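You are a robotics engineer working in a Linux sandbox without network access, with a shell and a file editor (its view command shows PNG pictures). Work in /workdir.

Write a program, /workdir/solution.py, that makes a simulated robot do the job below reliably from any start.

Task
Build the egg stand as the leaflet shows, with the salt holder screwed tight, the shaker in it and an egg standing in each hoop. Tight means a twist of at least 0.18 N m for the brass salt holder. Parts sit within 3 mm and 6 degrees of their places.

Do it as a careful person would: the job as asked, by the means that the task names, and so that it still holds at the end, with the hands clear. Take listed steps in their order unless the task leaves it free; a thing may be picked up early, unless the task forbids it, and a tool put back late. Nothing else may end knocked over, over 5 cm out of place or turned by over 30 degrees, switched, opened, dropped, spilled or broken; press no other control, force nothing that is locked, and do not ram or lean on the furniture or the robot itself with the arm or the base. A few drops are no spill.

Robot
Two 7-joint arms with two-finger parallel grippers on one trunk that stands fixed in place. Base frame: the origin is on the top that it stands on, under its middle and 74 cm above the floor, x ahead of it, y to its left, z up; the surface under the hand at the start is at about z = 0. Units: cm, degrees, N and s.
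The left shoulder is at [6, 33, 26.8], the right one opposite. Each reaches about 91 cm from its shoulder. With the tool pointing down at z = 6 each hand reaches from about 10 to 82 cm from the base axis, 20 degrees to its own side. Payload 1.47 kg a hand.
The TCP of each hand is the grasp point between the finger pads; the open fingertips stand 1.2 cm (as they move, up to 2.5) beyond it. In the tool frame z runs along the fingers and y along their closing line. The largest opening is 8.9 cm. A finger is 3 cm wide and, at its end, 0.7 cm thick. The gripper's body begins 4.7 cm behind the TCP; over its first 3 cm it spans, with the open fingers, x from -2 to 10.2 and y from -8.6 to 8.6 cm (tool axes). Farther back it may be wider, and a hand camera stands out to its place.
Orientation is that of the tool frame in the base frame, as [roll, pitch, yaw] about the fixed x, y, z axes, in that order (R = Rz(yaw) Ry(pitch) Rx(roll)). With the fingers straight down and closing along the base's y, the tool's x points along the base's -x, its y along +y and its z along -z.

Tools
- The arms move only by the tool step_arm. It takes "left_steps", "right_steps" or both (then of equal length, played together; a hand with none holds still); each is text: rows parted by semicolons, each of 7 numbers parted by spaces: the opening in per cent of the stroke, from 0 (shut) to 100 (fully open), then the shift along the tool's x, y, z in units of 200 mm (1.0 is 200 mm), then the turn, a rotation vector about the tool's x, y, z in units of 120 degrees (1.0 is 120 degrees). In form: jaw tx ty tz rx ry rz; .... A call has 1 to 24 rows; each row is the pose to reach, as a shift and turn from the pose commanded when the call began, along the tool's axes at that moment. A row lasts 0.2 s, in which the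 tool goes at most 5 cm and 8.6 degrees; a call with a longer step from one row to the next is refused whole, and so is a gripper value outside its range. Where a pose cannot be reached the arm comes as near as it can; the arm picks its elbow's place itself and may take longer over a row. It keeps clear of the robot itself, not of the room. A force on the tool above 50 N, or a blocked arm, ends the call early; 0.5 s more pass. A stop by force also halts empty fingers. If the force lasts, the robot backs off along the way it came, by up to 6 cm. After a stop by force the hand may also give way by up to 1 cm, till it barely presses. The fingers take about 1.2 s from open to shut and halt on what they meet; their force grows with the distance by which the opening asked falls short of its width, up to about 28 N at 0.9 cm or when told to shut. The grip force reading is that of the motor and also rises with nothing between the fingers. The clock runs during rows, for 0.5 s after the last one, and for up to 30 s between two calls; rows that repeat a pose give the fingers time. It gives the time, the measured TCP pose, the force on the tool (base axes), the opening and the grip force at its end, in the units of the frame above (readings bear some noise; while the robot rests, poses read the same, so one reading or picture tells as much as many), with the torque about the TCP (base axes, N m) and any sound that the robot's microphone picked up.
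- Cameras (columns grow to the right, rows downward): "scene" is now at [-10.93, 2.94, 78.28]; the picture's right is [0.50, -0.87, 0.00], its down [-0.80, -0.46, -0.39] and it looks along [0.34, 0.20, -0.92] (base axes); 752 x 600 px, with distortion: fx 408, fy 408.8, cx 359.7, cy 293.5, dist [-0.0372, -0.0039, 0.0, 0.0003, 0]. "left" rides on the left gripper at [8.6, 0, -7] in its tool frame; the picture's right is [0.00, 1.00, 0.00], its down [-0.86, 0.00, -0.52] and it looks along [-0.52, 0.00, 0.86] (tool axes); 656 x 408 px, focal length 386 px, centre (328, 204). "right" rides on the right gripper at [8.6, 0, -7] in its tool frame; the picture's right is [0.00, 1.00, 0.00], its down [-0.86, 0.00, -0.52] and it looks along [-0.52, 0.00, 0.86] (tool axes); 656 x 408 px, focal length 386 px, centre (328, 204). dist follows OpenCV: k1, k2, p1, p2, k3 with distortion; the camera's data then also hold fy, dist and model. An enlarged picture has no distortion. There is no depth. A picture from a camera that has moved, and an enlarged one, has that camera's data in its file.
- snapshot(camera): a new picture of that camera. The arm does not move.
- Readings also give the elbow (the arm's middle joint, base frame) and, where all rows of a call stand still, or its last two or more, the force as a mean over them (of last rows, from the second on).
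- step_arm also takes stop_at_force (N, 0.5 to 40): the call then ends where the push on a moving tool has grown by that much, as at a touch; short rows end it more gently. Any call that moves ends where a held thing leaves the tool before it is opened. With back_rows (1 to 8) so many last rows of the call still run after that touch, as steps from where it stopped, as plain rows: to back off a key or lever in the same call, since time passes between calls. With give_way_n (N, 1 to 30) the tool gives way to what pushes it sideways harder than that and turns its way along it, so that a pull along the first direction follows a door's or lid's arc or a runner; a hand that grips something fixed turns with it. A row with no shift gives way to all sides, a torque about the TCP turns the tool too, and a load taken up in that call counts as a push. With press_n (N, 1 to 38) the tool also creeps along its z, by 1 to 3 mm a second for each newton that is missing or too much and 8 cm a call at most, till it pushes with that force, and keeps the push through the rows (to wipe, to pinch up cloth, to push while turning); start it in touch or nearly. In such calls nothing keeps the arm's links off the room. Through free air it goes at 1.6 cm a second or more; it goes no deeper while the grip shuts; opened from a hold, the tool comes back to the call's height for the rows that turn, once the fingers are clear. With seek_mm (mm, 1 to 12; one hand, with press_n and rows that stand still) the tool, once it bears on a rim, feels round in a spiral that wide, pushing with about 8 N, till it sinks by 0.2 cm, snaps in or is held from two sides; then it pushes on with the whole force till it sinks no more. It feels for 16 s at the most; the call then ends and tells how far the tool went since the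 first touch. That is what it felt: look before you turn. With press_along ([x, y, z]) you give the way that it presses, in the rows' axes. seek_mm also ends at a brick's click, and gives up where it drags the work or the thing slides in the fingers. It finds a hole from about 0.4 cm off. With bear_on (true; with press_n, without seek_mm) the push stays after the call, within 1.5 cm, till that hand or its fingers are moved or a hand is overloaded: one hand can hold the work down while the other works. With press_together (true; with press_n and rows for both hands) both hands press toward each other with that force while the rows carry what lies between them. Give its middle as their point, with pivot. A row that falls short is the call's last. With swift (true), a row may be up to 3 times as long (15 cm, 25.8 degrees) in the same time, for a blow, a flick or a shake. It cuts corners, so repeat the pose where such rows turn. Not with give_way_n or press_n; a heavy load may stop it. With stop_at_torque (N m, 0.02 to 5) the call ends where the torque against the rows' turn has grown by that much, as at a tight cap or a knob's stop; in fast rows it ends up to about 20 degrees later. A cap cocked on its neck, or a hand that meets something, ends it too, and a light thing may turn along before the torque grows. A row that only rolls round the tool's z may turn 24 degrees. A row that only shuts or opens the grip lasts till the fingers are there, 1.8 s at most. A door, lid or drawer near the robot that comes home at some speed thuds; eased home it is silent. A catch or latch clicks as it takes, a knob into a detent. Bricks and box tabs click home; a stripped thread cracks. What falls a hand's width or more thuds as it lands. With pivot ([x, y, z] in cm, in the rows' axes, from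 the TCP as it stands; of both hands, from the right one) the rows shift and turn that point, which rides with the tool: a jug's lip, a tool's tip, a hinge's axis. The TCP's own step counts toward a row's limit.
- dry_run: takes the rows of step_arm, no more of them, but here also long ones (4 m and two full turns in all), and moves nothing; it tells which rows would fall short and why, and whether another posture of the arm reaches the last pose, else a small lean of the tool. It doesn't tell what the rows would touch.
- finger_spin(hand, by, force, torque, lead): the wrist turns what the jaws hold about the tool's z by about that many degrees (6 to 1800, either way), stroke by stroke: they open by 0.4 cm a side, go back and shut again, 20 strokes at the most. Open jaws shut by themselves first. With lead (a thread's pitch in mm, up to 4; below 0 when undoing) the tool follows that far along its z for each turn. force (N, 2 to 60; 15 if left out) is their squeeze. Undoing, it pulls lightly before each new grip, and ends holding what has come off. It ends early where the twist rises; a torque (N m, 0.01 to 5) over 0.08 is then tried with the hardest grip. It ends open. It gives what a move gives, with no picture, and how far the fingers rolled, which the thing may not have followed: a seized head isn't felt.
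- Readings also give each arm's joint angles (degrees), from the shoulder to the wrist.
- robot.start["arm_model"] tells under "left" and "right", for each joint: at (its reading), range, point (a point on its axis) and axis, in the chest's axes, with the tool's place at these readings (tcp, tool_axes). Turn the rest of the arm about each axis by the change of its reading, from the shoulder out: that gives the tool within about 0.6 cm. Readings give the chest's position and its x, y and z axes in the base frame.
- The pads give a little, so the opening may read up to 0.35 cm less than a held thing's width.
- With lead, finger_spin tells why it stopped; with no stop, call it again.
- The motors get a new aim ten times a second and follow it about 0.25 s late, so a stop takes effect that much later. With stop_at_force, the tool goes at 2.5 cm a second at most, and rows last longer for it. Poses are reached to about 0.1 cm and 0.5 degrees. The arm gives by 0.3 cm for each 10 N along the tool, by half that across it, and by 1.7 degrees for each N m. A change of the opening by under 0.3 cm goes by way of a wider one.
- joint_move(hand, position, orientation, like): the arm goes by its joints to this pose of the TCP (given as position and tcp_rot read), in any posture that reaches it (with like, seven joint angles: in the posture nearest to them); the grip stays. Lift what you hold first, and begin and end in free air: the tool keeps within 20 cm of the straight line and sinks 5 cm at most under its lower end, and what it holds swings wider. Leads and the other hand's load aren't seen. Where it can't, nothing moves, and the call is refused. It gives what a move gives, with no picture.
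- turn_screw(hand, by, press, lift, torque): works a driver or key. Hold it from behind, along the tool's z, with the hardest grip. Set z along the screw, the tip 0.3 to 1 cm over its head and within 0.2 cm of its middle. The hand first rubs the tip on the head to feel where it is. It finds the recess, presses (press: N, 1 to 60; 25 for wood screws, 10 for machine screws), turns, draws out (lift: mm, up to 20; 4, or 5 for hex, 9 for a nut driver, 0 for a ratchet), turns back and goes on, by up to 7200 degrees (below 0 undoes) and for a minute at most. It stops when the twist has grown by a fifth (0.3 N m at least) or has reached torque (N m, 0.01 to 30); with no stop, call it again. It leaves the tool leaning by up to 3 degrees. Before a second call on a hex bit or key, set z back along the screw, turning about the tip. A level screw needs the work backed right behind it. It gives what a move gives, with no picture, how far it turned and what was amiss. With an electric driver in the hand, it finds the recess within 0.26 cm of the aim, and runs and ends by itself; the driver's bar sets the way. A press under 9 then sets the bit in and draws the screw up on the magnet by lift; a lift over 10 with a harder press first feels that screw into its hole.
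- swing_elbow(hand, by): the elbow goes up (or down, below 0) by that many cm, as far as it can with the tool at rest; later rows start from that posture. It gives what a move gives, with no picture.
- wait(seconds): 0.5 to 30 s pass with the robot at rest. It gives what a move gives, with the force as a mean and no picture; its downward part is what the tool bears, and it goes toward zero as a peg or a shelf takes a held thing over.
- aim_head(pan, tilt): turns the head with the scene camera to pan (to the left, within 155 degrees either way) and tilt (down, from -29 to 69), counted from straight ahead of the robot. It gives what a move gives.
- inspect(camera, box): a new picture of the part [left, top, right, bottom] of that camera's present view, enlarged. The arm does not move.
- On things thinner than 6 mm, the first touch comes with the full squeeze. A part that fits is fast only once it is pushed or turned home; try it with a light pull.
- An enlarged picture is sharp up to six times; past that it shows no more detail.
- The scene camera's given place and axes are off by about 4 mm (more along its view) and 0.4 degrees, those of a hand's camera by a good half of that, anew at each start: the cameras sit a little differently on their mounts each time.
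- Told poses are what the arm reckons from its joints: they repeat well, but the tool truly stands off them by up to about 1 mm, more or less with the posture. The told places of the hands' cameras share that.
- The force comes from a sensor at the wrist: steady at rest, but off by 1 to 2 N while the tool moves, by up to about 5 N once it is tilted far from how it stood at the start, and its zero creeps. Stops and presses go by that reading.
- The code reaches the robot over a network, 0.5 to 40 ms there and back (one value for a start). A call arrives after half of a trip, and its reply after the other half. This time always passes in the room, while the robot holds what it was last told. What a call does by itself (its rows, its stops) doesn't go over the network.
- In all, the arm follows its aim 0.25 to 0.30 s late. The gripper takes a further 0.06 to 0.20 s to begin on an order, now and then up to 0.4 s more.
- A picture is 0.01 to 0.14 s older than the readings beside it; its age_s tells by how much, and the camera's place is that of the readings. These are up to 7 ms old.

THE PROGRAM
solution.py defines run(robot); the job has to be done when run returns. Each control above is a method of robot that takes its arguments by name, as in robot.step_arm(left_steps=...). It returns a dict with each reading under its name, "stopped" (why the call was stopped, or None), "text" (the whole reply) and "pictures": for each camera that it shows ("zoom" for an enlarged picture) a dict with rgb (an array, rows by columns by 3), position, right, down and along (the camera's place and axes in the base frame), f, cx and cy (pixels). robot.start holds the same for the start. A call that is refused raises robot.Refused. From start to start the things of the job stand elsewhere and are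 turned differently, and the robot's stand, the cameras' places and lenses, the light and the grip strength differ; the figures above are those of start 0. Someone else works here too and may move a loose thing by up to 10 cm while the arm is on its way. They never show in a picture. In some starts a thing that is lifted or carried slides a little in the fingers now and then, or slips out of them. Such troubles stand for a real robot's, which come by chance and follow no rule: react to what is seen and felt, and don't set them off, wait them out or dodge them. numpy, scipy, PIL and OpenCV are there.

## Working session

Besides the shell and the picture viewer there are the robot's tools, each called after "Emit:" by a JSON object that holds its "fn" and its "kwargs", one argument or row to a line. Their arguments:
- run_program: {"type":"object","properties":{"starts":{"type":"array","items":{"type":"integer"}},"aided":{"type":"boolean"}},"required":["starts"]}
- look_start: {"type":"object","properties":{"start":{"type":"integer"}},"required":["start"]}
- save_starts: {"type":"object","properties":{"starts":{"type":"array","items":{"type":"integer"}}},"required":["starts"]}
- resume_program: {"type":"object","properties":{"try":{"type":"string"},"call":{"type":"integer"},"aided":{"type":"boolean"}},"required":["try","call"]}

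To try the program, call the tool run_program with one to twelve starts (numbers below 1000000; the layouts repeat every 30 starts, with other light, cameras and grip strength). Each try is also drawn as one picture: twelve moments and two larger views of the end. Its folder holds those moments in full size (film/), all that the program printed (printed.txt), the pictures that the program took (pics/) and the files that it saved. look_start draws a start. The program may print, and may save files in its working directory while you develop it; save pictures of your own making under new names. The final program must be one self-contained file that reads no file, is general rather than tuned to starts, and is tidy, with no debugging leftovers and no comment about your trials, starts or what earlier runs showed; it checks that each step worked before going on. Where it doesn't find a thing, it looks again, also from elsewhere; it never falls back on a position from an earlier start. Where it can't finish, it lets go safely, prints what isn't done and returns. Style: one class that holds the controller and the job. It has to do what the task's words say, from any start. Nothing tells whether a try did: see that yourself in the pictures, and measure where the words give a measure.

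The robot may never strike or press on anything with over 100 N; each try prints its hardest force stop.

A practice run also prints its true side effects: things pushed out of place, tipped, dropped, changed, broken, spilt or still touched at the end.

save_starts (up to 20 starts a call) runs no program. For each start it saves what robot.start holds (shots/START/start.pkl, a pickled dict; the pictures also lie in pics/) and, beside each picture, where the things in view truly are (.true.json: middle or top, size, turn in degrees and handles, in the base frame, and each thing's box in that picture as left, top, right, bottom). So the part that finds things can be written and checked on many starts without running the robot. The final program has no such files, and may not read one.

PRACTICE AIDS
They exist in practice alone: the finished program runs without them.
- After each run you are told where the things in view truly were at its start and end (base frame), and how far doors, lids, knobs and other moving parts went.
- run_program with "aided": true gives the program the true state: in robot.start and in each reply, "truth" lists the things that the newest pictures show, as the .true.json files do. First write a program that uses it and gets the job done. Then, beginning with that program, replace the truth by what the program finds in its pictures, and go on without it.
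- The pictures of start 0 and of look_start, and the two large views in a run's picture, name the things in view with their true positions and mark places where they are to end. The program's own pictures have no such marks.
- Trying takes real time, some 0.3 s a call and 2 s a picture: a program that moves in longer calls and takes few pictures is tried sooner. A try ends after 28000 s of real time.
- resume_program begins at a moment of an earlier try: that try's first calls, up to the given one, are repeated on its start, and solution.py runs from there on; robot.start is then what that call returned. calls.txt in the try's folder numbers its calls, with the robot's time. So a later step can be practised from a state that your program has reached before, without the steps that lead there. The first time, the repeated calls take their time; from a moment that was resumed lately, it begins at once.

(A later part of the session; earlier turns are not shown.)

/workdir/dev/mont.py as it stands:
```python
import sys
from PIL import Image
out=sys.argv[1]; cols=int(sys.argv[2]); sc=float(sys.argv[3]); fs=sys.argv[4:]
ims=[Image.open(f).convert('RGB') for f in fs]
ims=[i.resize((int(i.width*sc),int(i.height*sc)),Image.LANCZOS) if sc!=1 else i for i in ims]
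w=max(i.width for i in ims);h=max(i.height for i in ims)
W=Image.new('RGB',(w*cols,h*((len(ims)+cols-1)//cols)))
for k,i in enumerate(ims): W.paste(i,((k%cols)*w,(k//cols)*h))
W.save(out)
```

```bash
cd /workdir && cat src/i_work.py
```

```text
    # ------------------------------------------------------------ planning

    def seats(self, kind, leaving=None):
        """The free places on the stand for a part of this kind; that of the part leaving counts as free."""
        taken = [thing.origin for thing in self.on_stand() + self.loose if thing.kind == kind and thing is not leaving]
        seats = [Record(place=self.stand.origin + self.stand.axes @ spot, hover=HOVER[kind], spot=spot)
                 for spot in SPOTS[kind]]
        return [seat for seat in seats if all(np.linalg.norm(seat.place - origin) > 3.0 for origin in taken)]

    def table_seats(self, kind):
        """Some bare places on the table to set a part down on, with room round them and handy for both arms."""
        gaps = [flat_distance(MAP, middle_of(thing)) - PARTS[thing.kind].radius - 3.0 * (thing is self.stand)
                for thing in self.things()]
        room = np.min([self.to_clutter, self.to_tall - 6.0, *gaps], 0) - PARTS[kind].radius
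        handy = (MAP[..., 0] > 16.0) & (MAP[..., 0] < 48.0) & (np.abs(MAP[..., 1]) < 58.0) & (room > 2.0)
        score = handy * (20.0 + room.clip(0, 7.0) - np.abs(MAP[..., 1]) / 8 - np.abs(MAP[..., 0] - 30.0) / 5)
        return [Record(place=place, hover=7.0, spot=None) for _, place in peaks(score, 1.0, 4.0, 5)]

    def rate_placing(self, arm, held, seat):
        """Ways to lower a held thing onto a seat, each from a pose that shows it: paths, tools, costs, postures."""
        held = bearing_frame(held, seat)
        tools = upright_frames(held, bearing(self.stand.axes[:, 0]))
        heights = np.linspace(seat.hover - seat.place[2], 0.0, 6)
        paths = (seat.place - tools @ held.origin)[:, None] + heights[:, None] * UP
        target = np.array([*seat.place[:2], ROD_TOP - 1.0 if seat.hover > ROD_TOP else seat.place[2]])
        paths = np.concatenate([(paths[:, 0] + aimed_shift(paths[:, 0], tools, target))[:, None], paths], 1)
        costs, postures = self.rate(arm, paths, tools, GRIPS[held.kind].width + RELEASE)
        if held.kind == "holder" and seat.spot is not None:
            costs += 5.0 * ramp(roll_room(arm.chain, postures), FIRST_TURN + 15.0, 30.0)
        return paths, tools, costs, postures

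    def grips(self, thing, suits):
        """All ways to grip a thing that are in reach and that suit, the easiest first."""
        options = []
        for pose in [thing] + [flipped(thing)] * ("stem" in thing.kind and tilt_of(thing) > 60.0):
            tools = grip_frames(pose)
            paths = approach_paths(grip_places(pose, tools), tools)
            helds = [in_frame(pose, path[-1], tool) for path, tool in zip(paths, tools)]
            good = np.flatnonzero([suits(held) for held in helds])
            for arm, (margin, extra) in product(self.arms, OPENINGS) if len(good) else ():
                opening = GRIPS[thing.kind].width + margin
                costs, postures = self.rate(arm, paths[good], tools[good], opening, ignore=thing)
                costs += angle_between(-tools[good, :, 2], UP) / 30 + ramp(tools[good, 2, 0], 0.0, -0.5) / 2
                options += [Record(arm=arm, thing=thing, pose=pose, held=helds[i], path=paths[i], tool=tools[i],
                                   opening=opening, posture=posture, cost=cost + extra + 0.4 * arm.parked)
                            for i, cost, posture in zip(good, costs, postures) if np.isfinite(cost)]
        return sorted(options, key=lambda option: option.cost)

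    def plan(self, thing, seats, suits):
        """The best way to take a thing so that it can be put on one of the seats, or None."""
        best, placing = None, {}
        for option in self.grips(thing, suits) if seats else ():
            if best is not None and option.cost + 0.3 > best.cost:
                break
            key = (option.arm.name, *np.round(8 * option.held.axes[:, 2]))
            if key not in placing:
                placing[key] = min(self.rate_placing(option.arm, option.held, seat)[2].min() for seat in seats)
            option.cost += placing[key] + min(steepness(option.held), 90.0) / 90
            if np.isfinite(option.cost) and (best is None or option.cost < best.cost):
                best = option
        return best

    def urgency(self, thing):
        """How soon a part should be taken: one that sits badly first, then those that the stand may come to block."""
        if middle_of(thing)[2] > 5.0:
            return 9.0
        return 3.0 * float(ramp(flat_distance(thing.origin, self.stand.origin), 19.0, 14.0)) * (thing.kind == "egg")

    def choose(self, kind):
        """A plan to take a part of this kind: to the stand if that is easy, else to a better place on the table."""
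        things = sorted((t for t in self.loose if t.kind == kind), key=lambda t: -t.score - self.urgency(t))
        if not things:
            self.survey()
            raise RuntimeError(f"the {kind} was not to be seen")
        plans = []
        for thing in things:
            plans += filter(None, [self.plan(thing, self.seats(kind, thing), grip_suits)])
            if plans and plans[-1].cost < 5.0 + self.urgency(plans[-1].thing):
                return plans[-1]
        for thing in things if all(plan.cost > 9.0 + 3.0 * self.detours for plan in plans) else ():
            plan = self.plan(thing, self.table_seats(kind), lambda held: can_stand(held) or tilt_of(thing) > 120.0)
            if plan is not None:
                plan.cost += 4.0
                plans.append(plan)
                break
        if not plans:
            self.refute(things[0], "can't be taken where it was seen")
        return min(plans, key=lambda plan: plan.cost)

    # ------------------------------------------------------------ picking

    def refute(self, thing, why="is not where it was seen"):
        """Drops a sighting and asks for another look at its place."""
        self.loose = [other for other in self.loose if other is not thing]
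        self.refuted.append(thing)
        self.doubt = middle_of(thing)
        raise RuntimeError(f"the {thing.kind} {why}")

    def study(self, thing):
        """Finds from close by how a thing lies or leans."""
        views = self.views_of(middle_of(thing), 19.0, [-15.0, 0.0, 15.0], radius=PARTS[thing.kind].radius + 2.5)
        seen = examine(views, thing)
        if seen.score < 0.4:
            self.refute(thing)
        vars(thing).update(vars(seen), studied=True)

    def sight(self, view, plan):
        """Compares a thing with the plan in a close view and notes what differs; tells whether the plan holds."""
        thing = plan.thing
        fits = [settle([view], plan.pose, 0.45), locate([view], [plan.pose])]
        seen = max(filter(None, fits), key=lambda fit: fit.score)
        if seen.score < 0.4:
            self.refute(thing)
        stayed = np.linalg.norm(middle_of(seen) - middle_of(thing)) < 0.8
        plain = seen.support > 0.65 and tilt_of(seen) < 1.0
        if plain and thing.kind == "egg":
            free = settle([view], seen, 0.3, free=True)
            plain = tilt_of(free) < 8.0 or free.support < seen.support
        vars(thing).update(vars(seen), studied=thing.studied and stayed)
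        if not (plain or thing.studied):
            self.study(thing)
            return False
        return stayed

    def fetch(self, kind):
        """Takes a part of this kind in hand, or learns what it needs to try again."""
        plan = self.choose(kind)
        arm, thing = plan.arm, plan.thing
        if tilt_of(thing) > 1.0 and not thing.studied:
            self.study(thing)
            return
        self.park(self.other(arm))
        self.set_jaws(arm, plan.opening)
        self.shunned.append((arm.name, plan.path[-1], plan.tool))
        if not self.travel(arm, plan.posture, plan.path[0], plan.tool):
            return
        del self.shunned[-1]
        tool_on_thing = plan.pose.axes.T @ plan.tool
        if self.sight(self.picture(arm), plan):
            self.grasp(arm, thing, thing.axes @ tool_on_thing)

    def grasp(self, arm, thing, tool):
        """Goes down to a thing from over it, closes the fingers on it and lifts it."""
        grip, opening = GRIPS[thing.kind], arm.opening
        path = approach_paths(grip_places(thing, tool[None]), tool[None])[0]
        self.shunned.append((arm.name, path[-1], tool))
        if not self.can_glide(arm, path, tool):
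            return
        self.glide(arm, path[0], tool)
        arm.way_out, self.doubt = [path[-2], path[0]], middle_of(thing)
        if not self.glide(arm, path[-2:], tool, step=0.5, stop_at_force=5.0):
            if np.linalg.norm(self.pose(arm)[0] - path[-1]) > 0.5:
                raise RuntimeError(f"the hand met something on its way to the {thing.kind}")
            self.glide(arm, self.pose(arm)[0] + 0.1 * UP)
        del self.shunned[-1]
        held = in_frame(thing, *self.pose(arm))
        if thing.kind == "holder" and on_rod(thing, self.stand):
            self.unscrew(arm)
        self.set_jaws(arm, grip.width - grip.squeeze)
        if not arm.opening + 0.2 < self.reading(arm, "width") < grip.width + 0.4:
            self.set_jaws(arm, opening)
            raise RuntimeError(f"the fingers did not close on the {thing.kind}")
        held.origin[1] -= (held.origin + grip.at * held.axes[:, 2])[1]
        arm.held, arm.puts, self.doubt = held, 0, None
        self.loose = [other for other in self.loose if other is not thing]
        if not self.glide(arm, self.pose(arm)[0] + 1.5 * UP, step=0.5, stop_at_force=8.0):
            self.glide(arm, path[-1], step=0.5, stop_at_force=8.0)
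            self.doubt = middle_of(self.release(arm))
            raise RuntimeError(f"the {thing.kind} is held fast")
        self.withdraw(arm)

    # ------------------------------------------------------------ placing

    def carry(self, arm, seats):
        """Brings the held thing over one of some seats; gives that seat and the way down, or None.

        Of several hoops it likes those best that the other arm would find hard.
        """
        rated = [self.rate_placing(arm, arm.held, seat) for seat in seats]
        for seat, (_, _, costs, _) in zip(seats, rated):
            if len(seats) > 1 and seat.spot is not None:
                costs -= 0.6 * min(self.rate_placing(self.other(arm), arm.held, seat)[2].min(), 5.0)
        paths, tools, costs, postures = (np.concatenate(column) for column in zip(*rated))
        best = self.go_to_any(arm, paths[:, 0], tools, costs, postures)
        if best is None:
            self.shunned += [(arm.name, paths[i, -1], tools[i]) for i in np.argsort(costs)[:5] if np.isfinite(costs[i])]
            return None
        return seats[best * len(seats) // len(paths)], paths[best]

    def lower(self, arm, seat, height, step, force):
        """Brings the held thing upright over a seat, its underside to height; tells whether it met nothing."""
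        held, tool = bearing_frame(arm.held, seat), self.aim(arm)[1]
        tool = shortest_turn(tool @ held.axes[:, 2], UP) @ tool
        return self.glide(arm, [*seat.place[:2], height] - tool @ held.origin, tool, step, stop_at_force=force)

    def underside(self, arm, seat):
        return from_frame(bearing_frame(arm.held, seat), *self.pose(arm)).origin[2]

    def come_over(self, arm, seat, height):
        """Brings the held thing over a seat and down to height, checks its grip there and notes the force at rest."""
        arm.way_out = [self.pose(arm)[0] + 2.0 * UP]
        clear = self.lower(arm, seat, seat.hover, 1.0, 6.0)
        arm.way_out.insert(0, self.pose(arm)[0])
        clear = clear and self.lower(arm, seat, height, 0.5, 5.0)
        self.check_grip(arm, self.picture(arm))
        if not (clear and self.lower(arm, seat, height, 0.2, 5.0)):
            raise RuntimeError(f"the hand met something while it brought the {arm.held.kind}")
        arm.unloaded = self.felt(arm)

    def give_way(self, arm, seat, nudge=0.0):
        """Shifts a seat along the sideways push that the hand feels: as far as the arm is bent, and a nudge more."""
        push = (self.felt(arm) - arm.unloaded) * [1, 1, 0]
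        force = np.linalg.norm(push)
        seat.place = seat.place + unit(push) * (GIVE * min(force, 5.0) + nudge * ramp(force, 0.2, 0.6))

    def ease_down(self, arm, seat, height, enough, step, force):
        """Lowers toward height till the underside is below enough; after a touch it gives way and tries again."""
        for again in range(6):
            self.lower(arm, seat, height, step, force * (1 + again / 4))
            if self.underside(arm, seat) < enough:
                return
            self.give_way(arm, seat, 0.04 if arm.held.kind in ON_ROD else 0.08)
            if seat.spot is not None and arm.held.kind in ON_ROD and self.underside(arm, seat) < THREADED:
                self.check_height(arm, self.picture(arm))
            else:
                self.check_grip(arm, self.picture(arm))
            if self.underside(arm, seat) < enough:
                return
            self.lower(arm, seat, self.underside(arm, seat) + 0.08, 0.1, 10.0)
        raise RuntimeError(f"the {arm.held.kind} does not go down")

    def release(self, arm):
        """Lets go; gives the thing as it was left."""
        thing, arm.held = from_frame(arm.held, *self.pose(arm)), None
        self.set_jaws(arm, GRIPS[thing.kind].width + RELEASE)
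        return thing

    def put(self, arm):
        """Puts the held part on the stand, or on the table if its grip is of no use for that."""
        kind, planned, seats = arm.held.kind, arm.held, self.seats(arm.held.kind)
        arm.puts += 1
        way = self.carry(arm, seats) if seats and arm.puts <= 3 and grip_suits(planned) else None
        view = None if way is None else self.picture(arm)
        if view is None or not self.check_grip(arm, view):
            self.set_down(arm)
            return
        seat, path = way
        self.check_stand(view)
        expected, seat.place = seat.place, self.stand.origin + self.stand.axes @ seat.spot
        slid = angle_between(planned.axes[:, 2], arm.held.axes[:, 2]) > 4.0 or not grip_suits(arm.held)
        if slid or np.linalg.norm(seat.place - expected) > 0.6:
            return
        self.shunned.append((arm.name, path[-1], view.tool))
        self.come_over(arm, seat, CHECK_HEIGHT[kind])
        self.seat_part(arm, seat)
        del self.shunned[-1]
        self.withdraw(arm)
        self.doubt, views = self.stand.origin, [self.picture(arm)]
        self.fit_stand(views, self.stand.origin)
        if not self.confirm(views, kind, seat.spot):
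            raise RuntimeError(f"the {kind} is not in its place")
        self.doubt = None

    def seat_part(self, arm, seat):
        """Takes the held part from just over its seat all the way home, and lets go."""
        kind, home = arm.held.kind, seat.place[2]
        if not grip_suits(arm.held):
            raise RuntimeError(f"the {kind} has slid in the fingers")
        if kind == "holder":
            self.ease_down(arm, seat, home, THREAD_START, 0.08, 3.0)
            self.start_thread(arm)
            self.screw(arm)
            return
        if kind in ON_ROD:
            self.ease_down(arm, seat, THREADED - 0.4, THREADED, 0.1, 6.0)
            self.give_way(arm, seat)
        if kind != "egg":
            self.ease_down(arm, seat, home + 0.6, home + 0.9, 0.4, 10.0 if kind in ON_ROD else 6.0)
        self.ease_down(arm, seat, home - 0.5, home + 0.3, 0.08, 5.0 if kind in ON_ROD else 2.0)
        left = self.release(arm)
        if kind == "carrier":
            self.stand.axes = turn(bearing(left.axes[:, 0]) * UP)

    def start_thread(self, arm):
        """Gives the holder its first turn under a light push, and tries with a light pull that it has caught."""
        tcp, tool = self.aim(arm)
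        angle = min(FIRST_TURN, roll_room(arm.chain, self.reading(arm, "joint angles")) - 5.0)
        self.glide(arm, tcp, turn(-angle * UP) @ tool, press_n=4.0, pivot=arm.held.origin.tolist())
        arm.aim, seated = None, self.pose(arm)[0]
        self.glide(arm, seated + 0.4 * UP, step=0.05, stop_at_force=8.0)
        if self.pose(arm)[0][2] > seated[2] + 0.15:
            raise RuntimeError("the holder does not catch on its thread")

    def screw(self, arm):
        """Takes a new grip right on the holder's axis, and turns it down till the wrist feels that it is tight."""
        (tcp, tool), axis = self.pose(arm), self.release(arm).origin
        arm.aim, stopped = None, None
        self.glide(arm, [*axis[:2], tcp[2]], shortest_turn(tool[:, 2], -UP) @ tool)
        for _ in range(6):
            stopped = self.call(arm, "finger_spin", hand=arm.name, by=720, lead=THREAD_PITCH_MM, torque=TIGHT, force=15)
            if stopped:
                break
        self.tight = "torque asked for" in (stopped or "")
        arm.aim, arm.opening = None, float(self.reading(arm, "width"))

    def unscrew(self, arm):
        """Undoes a holder that went on badly."""
        self.tight = False
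        for _ in range(3):
            if self.call(arm, "finger_spin", hand=arm.name, by=-900, lead=-THREAD_PITCH_MM, torque=1.0, force=25):
                break
        arm.aim = None

    def confirm(self, views, kind, spot):
        """Reviews a part on the stand, from close by if the views leave a doubt; tells whether it is there."""
        count, loose = len(self.fitted), list(self.loose)
        seen = self.review(views, kind, spot)
        if len(self.fitted) == count:
            try:
                self.loose = loose + [seen]
                views = self.views_of(middle_of(seen), 19.0, [-15.0, 0.0])
            finally:
                self.loose = list(loose)
            self.fit_stand(views, self.stand.origin)
            self.review(views, kind, spot)
        return len(self.fitted) > count or len(self.loose) > len(loose)

    def set_down(self, arm):
        """Stands or lays the held thing on a bare place of the table."""
        seats = self.table_seats(arm.held.kind)
        way = self.carry(arm, seats) if seats else None
        if way is None:
            raise RuntimeError(f"there is no room to set the {arm.held.kind} down")
        self.detours += 1
        doubt = 0.0 if self.check_grip(arm, self.picture(arm)) else 2.0
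        self.come_over(arm, way[0], 1.5 + doubt)
        self.ease_down(arm, way[0], -0.6 - doubt, 0.4 + doubt, 0.1, 2.0)
        thing = self.release(arm)
        if tilt_of(thing) < 20.0:
            thing = resting_poses(thing.kind, middle_of(thing), bearing(thing.axes[:, 0]))[0]
        self.loose.append(Record(**vars(thing), score=1.0, studied=False))
        self.withdraw(arm)

    # ------------------------------------------------------------ the whole job

    def install(self, kind):
        """Brings one more part of this kind to the stand, trying again after whatever goes wrong."""
        wanted, setbacks, self.detours = self.wanted(kind), 0, 0
        for _ in range(40):
            try:
                for arm in self.arms:
                    self.withdraw(arm)
                holding = [arm for arm in self.arms if arm.held is not None]
                if self.doubt is not None:
                    self.look_again(kind)
                elif holding:
                    self.put(holding[0])
                else:
                    self.fetch(kind)
            except (RuntimeError, self.robot.Refused) as setback:
                print(f"Setback: {setback}.")
                setbacks += 1
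            if self.wanted(kind) < wanted:
                return
            if setbacks > 10:
                break
        raise RuntimeError(f"the {kind} could not be fitted")

    def inspect_stand(self):
        """Looks at the finished stand from all sides, and takes off the list what does not sit well."""
        views = self.views_of(self.stand.origin + 9.0 * UP, 25.0, [-15.0, 0.0], count=4)
        self.find_stand(views)
        for thing in [thing for thing in self.fitted if thing.kind not in ON_ROD]:
            self.fitted = [other for other in self.fitted if other is not thing]
            if not self.confirm(views, thing.kind, thing.origin):
                self.doubt = self.stand.origin

    def let_go(self):
        """Leaves both hands empty and out of the way."""
        for arm in sorted(self.arms, key=lambda a: a.parked):
            for step in (self.withdraw, self.set_down, self.lay_down, self.withdraw, self.park):
                try:
                    if arm.held is not None or step in (self.withdraw, self.park):
                        step(arm)
                except (RuntimeError, self.robot.Refused) as setback:
                    print(f"Setback: {setback}.")

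    def lay_down(self, arm):
        """Lowers the held thing where it is till it rests on something, and lets go."""
        tcp = self.pose(arm)[0]
        arm.way_out = [tcp + 2.0 * UP]
        self.glide(arm, tcp * [1, 1, 0], step=0.3, stop_at_force=4.0)
        self.release(arm)

    def build(self):
        """Does the whole job, and prints how far it got."""
        try:
            self.get_bearings()
            for _ in range(4):
                for kind in SPOTS:
                    while self.wanted(kind):
                        self.install(kind)
                self.inspect_stand()
                if not any(self.wanted(kind) for kind in SPOTS):
                    break
        except (RuntimeError, self.robot.Refused) as reason:
            print(f"Giving up: {reason}.")
        self.let_go()
        left = [f"{self.wanted(kind)} x {kind}" for kind in SPOTS if self.wanted(kind)]
        print(f"Not fitted: {', '.join(left)}." if left else "The egg stand is built.")


def run(robot):
    EggStandBuilder(robot).build()
```

```bash
cd /workdir && cat src/h_look.py; cat dev/log.py
```

```text
    # ------------------------------------------------------------ looking

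    def picture(self, arm, around=None, radius=0.0):
        """A new picture of a hand's camera, enlarged to radius around a place if one is given."""
        tcp, tool = self.pose(arm)
        if around is None:
            picture = self.robot.snapshot(camera=arm.name)["pictures"][arm.name]
        else:
            camera = Record(eye=tcp + tool @ CAMERA_PLACE, axes=tool @ CAMERA_AXES, f=CAMERA_FOCAL,
                            centre=CAMERA_SIZE / 2)
            share = 2 * radius * CAMERA_FOCAL / np.linalg.norm(around - camera.eye) / CAMERA_SIZE[1]
            size = CAMERA_SIZE * np.clip(share, 0.25, 1.0)
            corner = np.clip(project(camera, around) - size / 2, 0, CAMERA_SIZE - size)
            box = [int(round(v)) for v in (*corner, *corner + size)]
            picture = self.robot.inspect(camera=arm.name, box=box)["pictures"]["zoom"]
        view = make_view(picture, tcp, tool, float(self.reading(arm, "width")), arm.mount)
        view.arm = arm
        if arm.wood is not None:
            paint(view, arm.wood)
        return view

    def clear_picture(self, arm, *zoom):
        """A new picture, without what lies behind the held thing."""
        view = self.picture(arm, *zoom)
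        return view if arm.held is None else past(view, thing_balls(from_frame(arm.held, view.tcp, view.tool)))

    def views_of(self, target, distance, tilts, count=3, arms=None, radius=None):
        """Pictures of a place from several sides, enlarged to radius if one is given."""
        tools = tool_axes(*(a.ravel() for a in np.meshgrid(np.arange(0.0, 360.0, 15.0), tilts)))
        ways, views = tools @ CAMERA_AXES[:, 2], []
        tcps = target - distance * ways - tools @ CAMERA_PLACE
        lines = target - ways[:, None] * np.linspace(6.0, distance, 10)[:, None]
        lines = np.concatenate([lines, np.full((*lines.shape[:2], 1), 0.8)], -1)
        for arm in arms or sorted(self.arms, key=lambda a: a.parked):
            if len(views) >= min(count, 2) or self.other(arm).held is not None:
                break
            self.park(self.other(arm))
            hidden = self.room_gap(arm, lines) < 0.0
            while len(views) < count:
                apart = np.min([np.full(len(ways), 50.0)] + [angle_between(ways, target - v.eye) for v in views], 0)
                costs = np.where(apart < 12.0, np.inf, (50.0 - apart) / 5 + 5 * hidden)
                if self.reach_any(arm, tcps, tools, costs) is None:
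                    break
                views.append(self.clear_picture(arm, *(() if radius is None else (target, radius))))
        if not views:
            raise RuntimeError("no hand can look at the place")
        return views

    def overview(self):
        """Pictures of the whole table from above, from other places each time."""
        views, aside = [], 7.0 * heading(137.0 * self.surveys) * (self.surveys > 0)
        self.surveys += 1
        for arm in sorted(self.arms, key=lambda a: a.parked):
            self.park(self.other(arm))
            if arm.opening < FULL_OPENING:
                self.set_jaws(arm, FULL_OPENING)
            taken = []
            for x, y, yaw in SURVEY[arm.name]:
                tools = tool_axes(yaw + np.array([0.0, 15.0, -15.0]), 31.0)
                tcps = aside + [x, y, SURVEY_HEIGHT] - tools @ CAMERA_PLACE
                if self.reach_any(arm, tcps, tools, np.array([0, 3, 3])) is not None:
                    taken.append(self.picture(arm))
            if arm.wood is None and taken:
                arm.wood = table_colour(taken)
                for view in taken:
                    paint(view, arm.wood)
            views += taken
        return views

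    def get_bearings(self):
        """Finds the foot and the leaflet, maps the table, puts the cameras right and notes the parts."""
        for arm in self.arms:
            self.glide(arm, self.pose(arm)[0] * [1, 1, 0] + 40.0 * UP, step=4.0)
            arm.rest = self.reading(arm, "joint angles")
        views, feet = [], []
        while self.leaflet is None:
            if self.surveys == 3:
                raise RuntimeError("the foot and its leaflet are not to be seen")
            views += self.overview()
            feet = [foot for foot in find_things(views, ["foot"], None) if foot.score > 0.55]
            self.leaflet = find_leaflet(views, feet[0].origin) if feet else None
        self.stand = feet[0]
        self.note_things(views)
        self.map_table(views)
        for arm in sorted(self.arms, key=lambda a: a.parked):
            self.calibrate(arm)
        for view in views:
            set_mount(view, view.arm.mount)
        self.note_things(views)
        if self.unseen():
            self.survey(views)

    def calibrate(self, arm):
        """Finds how a hand's camera sits on its mount, from pictures of the foot all round."""
        for _ in range(3):
            views = self.views_of(self.stand.origin + 11.7 * UP, 16.7, [0.0], arms=[arm])
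            origin, support = self.stand.origin, 0.0
            for reach in (1.5, 0.4):
                origin, _, support = fit_shape(views, PARTS["foot"].bodies, origin, self.stand.axes,
                                               [1, 1, 0.02, 0, 0, 0], reach, mount=arm.mount)
            if support > 0.7 and len(views) > 1:
                self.stand.origin = origin
                return
            arm.mount[:] = 0.0
            self.find_stand(self.views_of(self.stand.origin, 40.0, [15.0, 31.0], arms=[arm]))
        print(f"The {arm.name} camera could not be checked against the foot.")

    def map_table(self, views):
        """Notes where other things stand on the table; those away from the job's parts are taken to be tall."""
        bare, seen = bare_table(views)
        covered = (bare < 0.5) | ~seen
        self.to_clutter = MAP_CELL * ndimage.distance_transform_edt(
            ~ndimage.binary_opening(covered & ~self.near_parts(1.5), iterations=2))
        back, side, _ = np.moveaxis((MAP - self.leaflet.origin) @ self.leaflet.axes, -1, 0)
        covered &= (back < -3.0) | (np.abs(side) > LEAFLET_WIDTH / 2 + 12.0)
        covered &= flat_distance(MAP[..., None, :], np.vstack([SHOULDERS, np.zeros(3)])).min(-1) > 13.0
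        self.tall = covered & (MAP[..., 0] > -6.0)
        self.clear_tall()

    def near_parts(self, reach):
        """Where the map is within reach of some part of the job."""
        return np.any([flat_distance(MAP, middle_of(t)) < PARTS[t.kind].radius + reach for t in self.things()], 0)

    def clear_tall(self):
        """Takes what lies near the job's parts off the map of tall things."""
        self.tall = ndimage.binary_opening(self.tall & ~self.near_parts(14.0), iterations=8)
        self.to_tall = np.full(MAP.shape[:2], 99.0)
        if self.tall.any():
            self.to_tall = MAP_CELL * ndimage.distance_transform_edt(~self.tall)

    def wanted(self, kind):
        """How many parts of a kind are not on the stand yet."""
        return len(SPOTS[kind]) - sum(thing.kind == kind for thing in self.fitted)

    def unseen(self):
        """Whether some part is neither on the stand, nor in a hand, nor known to lie about."""
        known = [thing.kind for thing in self.loose + [arm.held for arm in self.arms] if thing is not None]
        return any(known.count(kind) < self.wanted(kind) for kind in SPOTS)

    def note_things(self, views, kept=(), least=0.3):
        """Renews the list of loose parts from some views, besides those kept."""
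        for view in views:
            blank_out(view, [thing for thing in self.on_stand() if thing.kind != "carrier"])
        found = find_things(views, [kind for kind in SPOTS if self.wanted(kind)], self.leaflet)
        for thing in found:
            thing.score *= 0.8 ** sum(other.kind == thing.kind and overlap(thing, other) for other in self.refuted)
        found = [thing for thing in found if thing.score > least and not any(overlap(thing, other) for other in kept)]
        self.loose = []
        for thing in sorted([*kept, *found], key=lambda thing: -thing.score):
            if thing.score > 0.65 or sum(other.kind == thing.kind for other in self.loose) < self.wanted(thing.kind):
                self.loose.append(thing)

    def survey(self, views=()):
        """Looks over the whole table again."""
        views = [*views, *self.overview()]
        self.find_stand(views)
        self.note_things(views, [thing for thing in self.loose if middle_of(thing)[2] > 5.0])
        self.clear_tall()

    def look_again(self, kind):
        """Looks from several sides at the place in doubt, and over the table if a part stays unseen."""
        place, self.doubt = self.doubt * [1, 1, 0], None
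        holding = any(arm.held is not None for arm in self.arms)
        views = self.views_of(place, 38.0, [10.0, 20.0, 31.0])
        if flat_distance(place, self.stand.origin) < 20.0 and self.find_stand(views) and not holding:
            self.loose = [thing for thing in self.loose if middle_of(thing)[2] < 5.0]
            for seat in self.seats(kind):
                self.review(views, kind, seat.spot)
        if not holding:
            kept = [t for t in self.loose if flat_distance(middle_of(t), place) > 14.0 or middle_of(t)[2] > 5.0]
            self.note_things(views, kept, least=0.55)
            self.clear_tall()
            if self.unseen():
                self.survey()

    def stand_bodies(self):
        """The foot and all that is on it, as bodies in the foot's frame."""
        return PARTS["foot"].bodies + [Record(**{**vars(body), "at": body.at + thing.origin})
                                       for thing in self.fitted for body in PARTS[thing.kind].bodies]

    def fit_stand(self, views, origin):
        """Notes how the stand stands near origin, if the views bear it out; tells whether they do."""
        bodies, spin = self.stand_bodies(), 3.0 * (self.wanted("carrier") == 0)
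        spread, origin = [0.3, 0.3, 0.08, 0, 0, spin], origin * [1, 1, 0]
        fit = fit_shape(views, bodies, origin, self.stand.axes, spread, 0.35)
        if fit[2] < 0.65:
            twists = np.arange(-27.0, 30.0, 6.0)[:, None] * UP if spin else [np.zeros(3)]
            moved_fit = search_shape(views, bodies, origin, self.stand.axes, twists, 1.5, spread)
            fit = max(fit, moved_fit, key=lambda f: f[2])
        if fit[2] > 0.45:
            self.stand.origin, self.stand.axes = fit[:2]
        return fit[2] > 0.45

    def find_stand(self, views):
        """Finds the stand in views from some way off, even if it has been moved; tells whether it did."""
        views = sorted(views, key=lambda view: angle_between(self.stand.origin - view.eye, view.axes[:, 2]))[:3]
        if self.fit_stand(views, self.stand.origin):
            return True
        for view in views:
            shift, _ = best_shift(view, PARTS["foot"].bodies[:1], self.stand.origin, self.stand.axes, 11.0)
            if self.fit_stand(views, on_level(view, project(view, self.stand.origin) + shift, 0.0)):
                return True
        return False

    def check_stand(self, view):
        """Makes sure in a close view that the stand is still about where it was."""
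        if view.arm.held is not None:
            view = past(view, thing_balls(from_frame(view.arm.held, view.tcp, view.tool)))
        if not self.fit_stand([view], self.stand.origin):
            self.doubt = self.stand.origin
            raise RuntimeError("the stand is not where it was")

    def check_grip(self, arm, view):
        """Finds how the held thing sits in the fingers now; tells whether the view shows it."""
        fit = fit_in_hand(view, from_frame(arm.held, view.tcp, view.tool))
        if fit[2] > 0.4:
            arm.held = in_frame(Record(kind=arm.held.kind, origin=fit[0], axes=fit[1]), view.tcp, view.tool)
        return fit[2] > 0.4

    def check_height(self, arm, view):
        """Finds how high a held part is that the rod keeps from moving any other way."""
        held = from_frame(arm.held, view.tcp, view.tool)
        shape, spread = ([view], PARTS[held.kind].bodies, held.origin, held.axes), [0.03, 0.03, 0.3, 0, 0, 0]
        fit, slid = fit_shape(*shape, spread, 0.3), search_shape(*shape, [np.zeros(3)], 1.0, spread)
        fit = slid if slid[2] > fit[2] + 0.03 else fit
        if fit[2] > 0.5:
            arm.held.origin = arm.held.origin + (fit[0][2] - held.origin[2]) * view.tool[2]

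    def review(self, views, kind, spot):
        """Looks for a part at a spot of the stand and notes it as fitted, or as loose if it sits badly."""
        due = Record(kind=kind, origin=self.stand.origin + self.stand.axes @ spot, axes=self.stand.axes)
        hiding = [] if kind in ON_ROD else [thing for thing in self.on_stand() if thing.kind not in ON_ROD[:2]]
        views = [past(view, [ball for thing in hiding for ball in thing_balls(thing)]) for view in views]
        bodies = PARTS[kind].bodies
        lean = {"egg": 8.0, "shaker": 2.0, "holder": 2.0}.get(kind, 0.0)
        spread = [0.15, 0.15, 0.3, lean, lean, 3.0 * (kind == "carrier")]
        fit = fit_shape(views, bodies, due.origin, due.axes, spread, 0.5, pivot=2.0)
        if kind == "carrier" and fit[2] < 0.65:
            twists = np.arange(-27.0, 30.0, 6.0)[:, None] * UP
            fit = max(fit, search_shape(views, bodies, due.origin, due.axes, twists, 0.3, spread), key=lambda f: f[2])
        seen = Record(kind=kind, origin=fit[0], axes=fit[1], support=fit[2], studied=len(views) > 1)
        seen.score = math.sqrt(seen.support) * float(likeness(views, seen, apart=False)[0])
        shows = seen.score > 0.4 and seen.support > (0.75 if kind == "egg" and len(views) == 1 else 0.4)
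        sits = np.linalg.norm(middle_of(seen) - middle_of(due)) < 0.3 and tilt_of(seen) < 4.0
        if shows and sits and (kind != "holder" or self.tight):
            if kind == "carrier":
                self.stand.axes = seen.axes
            self.fitted.append(Record(kind=kind, origin=spot, axes=np.eye(3)))
        elif shows and kind in ("egg", "shaker", "holder"):
            self.loose.append(seen)
        return seen


# ======== development wrapper
import pickle, time, traceback, copy
np.set_printoptions(precision=2, suppress=True, linewidth=200)
NAMES={'egg stand foot':'foot','short brass stem':'brass stem','egg carrier':'carrier','long black stem':'black stem','brass salt holder':'holder','blue salt shaker':'shaker','boiled egg':'egg'}
import builtins
LOG=[]
def print(*a): LOG.append(' '.join(str(x) for x in a))
def brief(t): return None if t is None else dict(kind=t.kind,origin=np.array(t.origin),axes=np.array(t.axes))
class Spy:
    def __init__(s,robot): s.r=robot; s.start=robot.start; s.Refused=robot.Refused; s.truth=None; s.pic=None; s.n=0; s.all={}; s.last=dict(robot.start)
    def __getattr__(s,name):
        def f(**kw):
            s.n+=1
            try: r=getattr(s.r,name)(**kw)
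            except s.Refused as e: print(s.n,'REFUSED',name,e,np.round(kw.get('like',0)),np.round(kw.get('position',0)),'from',s.last.get(kw.get('hand','left')+'_joint angles'),s.last.get(kw.get('hand','left')+'_position')); raise
            s.last.update(r)
            if name in('snapshot','inspect'):
                s.truth=r.get('truth'); s.pic=list(r['pictures'].values())[0]
                for t in s.truth or []: s.all[(t['name'],tuple(t['centre']))]=t
            elif name=='dry_run':
                if 'fall short' in r['text']: print(s.n,'DRY',r['text'][:300])
            else:
                h=s.h=kw.get('hand') or ('left' if 'left_steps' in kw else 'right' if 'right_steps' in kw else s.h)
                lim={k:v for k,v in kw.items() if k not in('hand','left_steps','right_steps','position','orientation','like')}
                if name!='joint_move' or r['stopped']:
                    print(f"   {s.n} t{r['time']:.0f} {name} {h[0]} {lim or ''} p{r[h+'_position']} F{r.get(h+'_mean force') or r[h+'_force']} M{r[h+'_moment']} w{r[h+'_width']} g{r[h+'_finger_force']} {(r['stopped'] or '')[:95]}")
                if name=='joint_move':
                    d=np.abs(np.array(r[h+'_joint angles'])-kw['like']).max()
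                    if d>8 and abs(kw['like'][1])>8: print(s.n,'POSTURE',np.round(kw['like']),r[h+'_joint angles'])
                extra=[l for l in r['text'].split('\n') if not l.startswith(('left_','right_','time','chest','head','truth','['))and l.strip()]
                if extra and (name not in('step_arm','joint_move') or any('sound' in l or ' hear' in l for l in extra)): print('      >',' | '.join(extra)[:500])
            return r
        return f
class Dev(EggStandBuilder):
    shots=[]
    def picture(s,arm,*a,**k):
        v=super().picture(arm,*a,**k)
        import sys
        s.shots.append(dict(n=s.robot.n,by=sys._getframe(1).f_code.co_name,pic=s.robot.pic,tcp=v.tcp,tool=v.tool,width=v.width,hand=arm.name,mount=arm.mount.copy(),wood=arm.wood,
            truth=s.robot.truth,held=brief(arm.held),stand=brief(s.stand),fitted=[brief(t) for t in s.fitted],loose=[brief(t) for t in s.loose],leaflet=s.leaflet and vars(s.leaflet)))
        return v
    def versus(s,thing):
        m=middle_of(thing); T=[t for t in s.robot.truth or [] if NAMES.get(t['name'])==thing.kind]
        out=f'{thing.kind} {m} tilt {tilt_of(thing):.1f}'
        if not T: return out
        t=min(T,key=lambda t:np.linalg.norm(m-t['centre'])); return out+f" err {m-t['centre']} truetilt {t['tilt']}"
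    def calibrate(s,arm):
        r=super().calibrate(arm); print('calib',arm.name,arm.mount,r,s.versus(s.stand)); return r
    def sight(s,view,plan):
        try: r=super().sight(view,plan)
        except RuntimeError: print('SIGHT refuted',s.versus(plan.thing)); raise
        t=plan.thing; print('sight',r,s.versus(t),f'sup {t.support:.2f} score {t.score:.2f}'); return r
    def study(s,thing):
        super().study(thing); print('STUDY',s.versus(thing),f'score {thing.score:.2f}')
    def check_grip(s,arm,view):
        b=copy.deepcopy(arm.held); r=super().check_grip(arm,view)
        if arm.held is not None: print('grip',s.versus(from_frame(arm.held,view.tcp,view.tool)),'moved',middle_of(arm.held)-middle_of(b),f'turned {angle_between(arm.held.axes[:,2],b.axes[:,2]):.1f}',r)
        return r
    def check_height(s,arm,view):
        b=copy.deepcopy(arm.held); super().check_height(arm,view); print('HEIGHT',s.versus(from_frame(arm.held,view.tcp,view.tool)),'moved',middle_of(arm.held)-middle_of(b))
    def fit_stand(s,views,origin):
        r=super().fit_stand(views,origin); print('stand',s.versus(s.stand),f'yaw {bearing(s.stand.axes[:,0]):.1f}',r,[(t['name'][:9],t['tilt'],t['yaw']) for t in s.robot.truth or [] if NAMES.get(t['name']) in('foot','carrier') and flat_distance(t['centre'],s.stand.origin)<2]); return r
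    def review(s,views,kind,spot):
        n=len(s.fitted); r=super().review(views,kind,spot); print('review' if len(s.fitted)>n else 'REVIEW-BAD',len(views),s.versus(r),f'sup {r.support:.2f} score {r.score:.2f}'); return r
    def choose(s,kind):
        t=time.process_time(); plan=super().choose(kind); thing=plan.thing
        print(f'PICK {thing.kind} {thing.origin} {plan.arm.name} cost {plan.cost:.1f} tilt {np.degrees(np.arcsin(plan.tool[2,0])):.0f} yaw {bearing(plan.tool[:,1])-90:.0f} q {np.round(plan.posture)} cpu {time.process_time()-t:.1f} call {s.robot.n}')
        return plan
    def carry(s,arm,seats):
        r=super().carry(arm,seats); tool=s.pose(arm)[1]
        print('CARRY',r and r[0].place,'table' if seats[0].spot is None else '',f'tilt {np.degrees(np.arcsin(tool[2,0])):.0f} yaw {bearing(tool[:,1])-90:.0f} call {s.robot.n}'); return r
    def look_again(s,kind):
        print('LOOK AGAIN',s.doubt,'call',s.robot.n); super().look_again(kind)
    def find_way(s,arm,goal):
        r=super().find_way(arm,goal)
        if r is None: print('NO WAY',arm.name,s.reading(arm,'joint angles'),np.round(goal))
        return r
    def note_things(s,*a,**k):
        super().note_things(*a,**k)
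        print('noted',' | '.join(f'{t.kind[:5]} {middle_of(t)[0]:.0f},{middle_of(t)[1]:.0f} {t.score:.2f}'+(f' t{tilt_of(t):.0f}' if tilt_of(t)>1 else '') for t in s.loose))
def run(robot):
    d=Dev(Spy(robot))
    try: d.build()
    except Exception: print(traceback.format_exc())
    finally:
        builtins.print('\n'.join(l[:200] for l in LOG if l.startswith(('Setback','Giving','Not fitted','The ','Traceback')))[-900:])
        print('end t',d.now['time'],'cpu',time.process_time()); pickle.dump(d.shots,open('shots.pkl','wb')); open('log.txt','w').write('\n'.join(LOG)+'\n')
```

```bash
cd /workdir && ls runs/024_start310/pics | grep png | tr '\n' ' '; sed -n 330,733p runs/024_start310/calls.txt | awk '{printf "%s:%s:%s ", $1,$2,substr($4,1,4)}' | cut -c1-7000
```

```text
000_left.png 000_right.png 000_scene.png 010_left.png 012_left.png 016_left.png 018_left.png 026_right.png 029_right.png 031_right.png 035_right.png 038_right.png 040_right.png 049_left.png 052_left.png 055_left.png 065_right.png 077_right.png 080_right.png 092_right.png 095_right.png 108_right.png 111_right.png 121_right.png 125_right.png 129_right.png 134_right.png 138_right.png 143_right.png 148_right.png 151_right.png 163_right.png 167_right.png 178_right.png 181_right.png 192_right.png 197_right.png 209_right.png 212_right.png 227_right.png 231_right.png 233_right.png 235_right.png 237_right.png 241_right.png 253_right.png 256_right.png 265_right.png 269_right.png 278_right.png 282_right.png 289_right.png 294_right.png 307_right.png 310_right.png 317_right.png 323_right.png 341_left.png 343_left.png 345_left.png 350_left.png 366_left.png 369_left.png 376_left.png 384_left.png 393_left.png 396_left.png 403_left.png 407_left.png 417_left.png 420_left.png 427_left.png 431_zoom.png 439_right.png 449_left.png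 461_right.png 466_right.png 470_right.png 482_left.png 492_right.png 502_left.png 514_right.png 519_right.png 530_left.png 541_right.png 546_right.png 550_right.png 561_left.png 572_right.png 582_left.png 593_right.png 599_right.png 603_right.png 614_left.png 625_right.png 637_left.png 648_right.png 653_right.png 665_left.png 676_right.png 681_right.png 685_right.png 696_left.png 708_right.png 719_left.png 730_right.png 735_right.png 740_right.png 751_left.png 762_right.png 773_left.png 785_right.png 330:645.8:step 331:647.1:step 332:648.3:step 333:648.3:snap 334:652.1:step 335:653.8:join 336:655.4:join 337:657.8:join 338:660.0:join 339:661.1:join 340:661.1:snap 341:661.3:dry_ 342:662.8:step 343:666.2:step 344:667.5:step 345:669.1:step 346:670.2:step 347:671.6:step 348:676.9:join 349:676.9:snap 350:678.6:step 351:681.4:step 352:681.4:snap 353:682.3:step 354:683.3:wait 355:687.8:step 356:689.4:step 357:690.7:step 358:691.5:step 359:691.5:snap 360:695.2:step 361:696.6:join 362:696.6:snap 363:696.8:dry_ 364:697.6:step 365:700.9:step 366:702.1:step 367:703.6:step 368:704.8:step 369:705.5:step 370:706.9:step 371:709.3:join 372:709.4:snap 373:711.5:step 374:714.2:step 375:714.2:snap 376:715.1:step 377:716.1:wait 378:720.4:step 379:722.0:step 380:723.3:step 381:724.3:step 382:724.3:snap 383:727.3:join 384:729.1:join 385:730.9:join 386:730.9:insp 387:733.0:join 388:735.7:join 389:739.6:step 390:742.6:join 391:745.5:join 392:747.7:join 393:747.7:snap 394:747.9:dry_ 395:751.6:join 396:754.6:join 397:756.7:join 398:758.1:step 399:760.0:join 400:762.5:join 401:764.1:join 402:765.1:join 403:765.1:snap 404:765.3:dry_ 405:767.8:join 406:770.2:join 407:772.7:join 408:774.3:join 409:776.3:step 410:779.6:join 411:781.9:join 412:784.2:join 413:785.1:join 414:785.2:snap 415:785.4:dry_ 416:788.3:step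 417:791.9:join 418:795.4:join 419:795.4:snap 420:795.6:dry_ 421:797.5:step 422:798.2:join 423:798.3:snap 424:798.4:dry_ 425:802.6:join 426:805.1:join 427:807.6:join 428:809.8:join 429:811.7:step 430:813.6:join 431:815.3:join 432:816.9:join 433:817.9:join 434:817.9:snap 435:818.1:dry_ 436:820.6:join 437:822.4:join 438:824.0:join 439:826.5:join 440:827.6:step 441:830.0:join 442:832.1:join 443:834.3:join 444:834.3:snap 445:834.5:dry_ 446:837.5:join 447:840.4:join 448:842.7:join 449:844.7:step 450:846.5:join 451:848.2:join 452:849.9:join 453:850.8:join 454:850.9:snap 455:851.0:dry_ 456:853.7:join 457:855.4:join 458:857.0:join 459:858.8:join 460:860.8:step 461:863.3:join 462:865.8:join 463:868.1:join 464:869.0:join 465:869.1:snap 466:869.2:dry_ 467:871.2:step 468:874.8:join 469:878.3:join 470:878.4:snap 471:878.5:dry_ 472:882.3:join 473:884.8:join 474:887.5:join 475:889.5:join 476:890.7:step 477:892.7:join 478:894.4:join 479:896.0:join 480:897.0:join 481:897.0:snap 482:897.3:dry_ 483:899.8:join 484:901.6:join 485:903.4:join 486:905.2:join 487:906.4:step 488:909.3:join 489:912.3:join 490:914.4:join 491:914.5:snap 492:914.6:dry_ 493:916.9:step 494:920.1:join 495:923.3:join 496:923.3:snap 497:923.5:dry_ 498:925.4:step 499:926.2:join 500:926.2:snap 501:926.4:dry_ 502:930.0:join 503:931.9:join 504:933.6:join 505:935.0:join 506:936.2:step 507:938.0:join 508:939.8:join 509:941.5:join 510:942.5:join 511:942.5:snap 512:942.7:dry_ 513:945.0:join 514:946.8:join 515:948.6:join 516:951.0:join 517:952.2:step 518:954.4:join 519:956.5:join 520:958.8:join 521:958.9:snap 522:959.0:dry_ 523:963.0:join 524:965.9:join 525:968.0:join 526:970.0:step 527:972.6:join 528:974.5:join 529:976.9:join 530:977.9:join 531:977.9:snap 532:978.1:dry_ 533:980.3:join 534:982.1:join 535:984.5:join 536:986.2:join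 537:988.1:step 538:990.7:join 539:993.0:join 540:995.4:join 541:996.3:join 542:996.3:snap 543:996.5:dry_ 544:999.0:step 545:1002.5:join 546:1006.0:join 547:1006.1:snap 548:1006.3:dry_ 549:1008.5:step 550:1009.3:join 551:1009.4:snap 552:1009.5:dry_ 553:1012.5:join 554:1015.0:join 555:1017.5:join 556:1018.9:join 557:1020.9:step 558:1023.6:join 559:1026.0:join 560:1027.8:join 561:1028.8:join 562:1028.8:snap 563:1029.0:dry_ 564:1031.2:join 565:1032.8:join 566:1034.6:join 567:1036.4:join 568:1038.4:step 569:1041.6:join 570:1044.0:join 571:1047.1:join 572:1048.0:join 573:1048.0:snap 574:1048.2:dry_ 575:1052.7:join 576:1055.2:join 577:1058.3:join 578:1059.7:join 579:1060.9:step 580:1063.6:join 581:1065.2:join 582:1067.6:join 583:1068.6:join 584:1068.6:snap 585:1068.8:dry_ 586:1070.8:join 587:1072.6:join 588:1074.4:join 589:1076.8:join 590:1078.8:step 591:1082.1:join 592:1084.4:join 593:1087.5:join 594:1089.2:join 595:1089.2:snap 596:1089.3:dry_ 597:1091.1:step 598:1094.7:join 599:1098.4:join 600:1098.4:snap 601:1098.5:dry_ 602:1101.9:join 603:1104.4:join 604:1106.3:join 605:1108.2:join 606:1110.2:step 607:1112.8:join 608:1114.6:join 609:1117.0:join 610:1118.0:join 611:1118.0:snap 612:1118.1:dry_ 613:1120.0:join 614:1121.8:join 615:1124.2:join 616:1126.0:join 617:1127.2:step 618:1129.6:join 619:1132.1:join 620:1134.6:join 621:1135.5:join 622:1135.5:snap 623:1135.6:dry_ 624:1137.4:step 625:1141.0:join 626:1144.5:join 627:1144.5:snap 628:1144.7:dry_ 629:1146.5:step 630:1147.3:join 631:1147.3:snap 632:1147.4:dry_ 633:1151.1:join 634:1153.6:join 635:1155.3:join 636:1157.5:join 637:1159.4:step 638:1162.0:join 639:1164.4:join 640:1166.1:join 641:1167.8:join 642:1167.9:snap 643:1168.0:dry_ 644:1170.0:join 645:1171.8:join 646:1174.3:join 647:1176.0:join 648:1177.1:step 649:1179.7:join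 650:1182.0:join 651:1184.5:join 652:1185.4:join 653:1185.5:snap 654:1185.6:dry_ 655:1190.3:join 656:1192.9:join 657:1195.2:join 658:1196.5:join 659:1197.7:step 660:1200.3:join 661:1202.7:join 662:1204.3:join 663:1205.3:join 664:1205.3:snap 665:1205.5:dry_ 666:1207.6:join 667:1210.0:join 668:1212.5:join 669:1214.2:join 670:1215.4:step 671:1218.7:join 672:1221.8:join 673:1224.1:join 674:1225.8:join 675:1225.8:snap 676:1225.9:dry_ 677:1227.7:step 678:1231.3:join 679:1234.8:join 680:1234.9:snap 681:1235.0:dry_ 682:1236.9:step 683:1237.6:join 684:1237.7:snap 685:1237.8:dry_ 686:1241.6:join 687:1243.5:join 688:1246.2:join 689:1248.1:join 690:1250.0:step 691:1251.9:join 692:1253.5:join 693:1255.2:join 694:1256.2:join 695:1256.2:snap 696:1256.4:dry_ 697:1258.2:join 698:1259.9:join 699:1262.3:join 700:1264.1:join 701:1265.3:step 702:1268.5:join 703:1271.6:join 704:1273.9:join 705:1275.6:join 706:1275.7:snap 707:1275.8:dry_ 708:1279.1:join 709:1282.3:join 710:1285.5:join 711:1286.5:join 712:1288.4:step 713:1291.1:join 714:1292.7:join 715:1295.2:join 716:1296.1:join 717:1296.2:snap 718:1296.3:dry_ 719:1298.7:join 720:1300.5:join 721:1302.4:join 722:1304.8:join 723:1306.0:step 724:1308.5:join 725:1310.8:join 726:1313.2:join 727:1314.1:join 728:1314.1:snap 729:1314.3:dry_ 730:1317.0:join 731:1319.4:join 732:1322.6:join 733:1324.6:join 
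```

```bash
cd /workdir && sed -n 225,345p runs/024_start310/calls.txt | awk '{printf "%s:%s:%s ", $1,$2,substr($4,1,4)}'; rm -f view/a.png; P=runs/024_start310/pics; python3 dev/mont.py view/a.png 3 0.8 $P/317_right.png $P/323_right.png $P/341_left.png $P/343_left.png $P/350_left.png $P/366_left.png $P/427_left.png $P/439_right.png $P/449_left.png
```

```text
225:477.2:step 226:480.1:step 227:481.5:step 228:482.6:step 229:483.6:step 230:483.6:snap 231:487.8:step 232:490.1:join 233:491.4:join 234:491.4:snap 235:491.6:dry_ 236:492.4:step 237:495.7:step 238:496.9:step 239:498.6:step 240:500.0:step 241:501.4:step 242:503.5:join 243:503.6:snap 244:504.7:step 245:507.5:step 246:507.5:snap 247:508.4:step 248:509.4:wait 249:513.6:step 250:515.0:step 251:516.4:step 252:517.3:step 253:517.3:snap 254:521.1:step 255:522.2:join 256:523.7:join 257:524.8:join 258:524.8:snap 259:525.0:dry_ 260:525.7:step 261:529.5:step 262:530.6:step 263:532.2:step 264:533.6:step 265:535.1:step 266:537.9:join 267:539.5:join 268:541.2:join 269:542.5:join 270:542.5:snap 271:544.9:step 272:547.7:step 273:547.7:snap 274:548.5:step 275:549.6:wait 276:554.0:step 277:555.6:step 278:557.0:step 279:558.1:step 280:558.1:snap 281:561.9:step 282:563.4:join 283:565.2:join 284:567.0:join 285:567.0:snap 286:567.3:dry_ 287:568.0:step 288:571.8:step 289:573.1:step 290:574.7:step 291:575.6:step 292:576.4:step 293:577.8:step 294:578.5:step 295:580.1:step 296:582.5:join 297:584.4:join 298:587.0:join 299:591.0:join 300:594.1:join 301:594.2:snap 302:598.0:join 303:598.0:snap 304:600.2:join 305:600.2:snap 306:606.9:step 307:608.6:join 308:610.4:join 309:612.0:join 310:612.0:snap 311:612.3:dry_ 312:613.0:step 313:617.4:step 314:618.5:step 315:620.6:step 316:622.0:step 317:623.5:step 318:625.1:join 319:626.4:join 320:628.7:join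 321:630.5:join 322:631.8:join 323:631.9:snap 324:635.1:step 325:637.9:step 326:637.9:snap 327:638.7:step 328:639.8:wait 329:644.4:step 330:645.8:step 331:647.1:step 332:648.3:step 333:648.3:snap 334:652.1:step 335:653.8:join 336:655.4:join 337:657.8:join 338:660.0:join 339:661.1:join 340:661.1:snap 341:661.3:dry_ 342:662.8:step 343:666.2:step 344:667.5:step 345:669.1:step 
```

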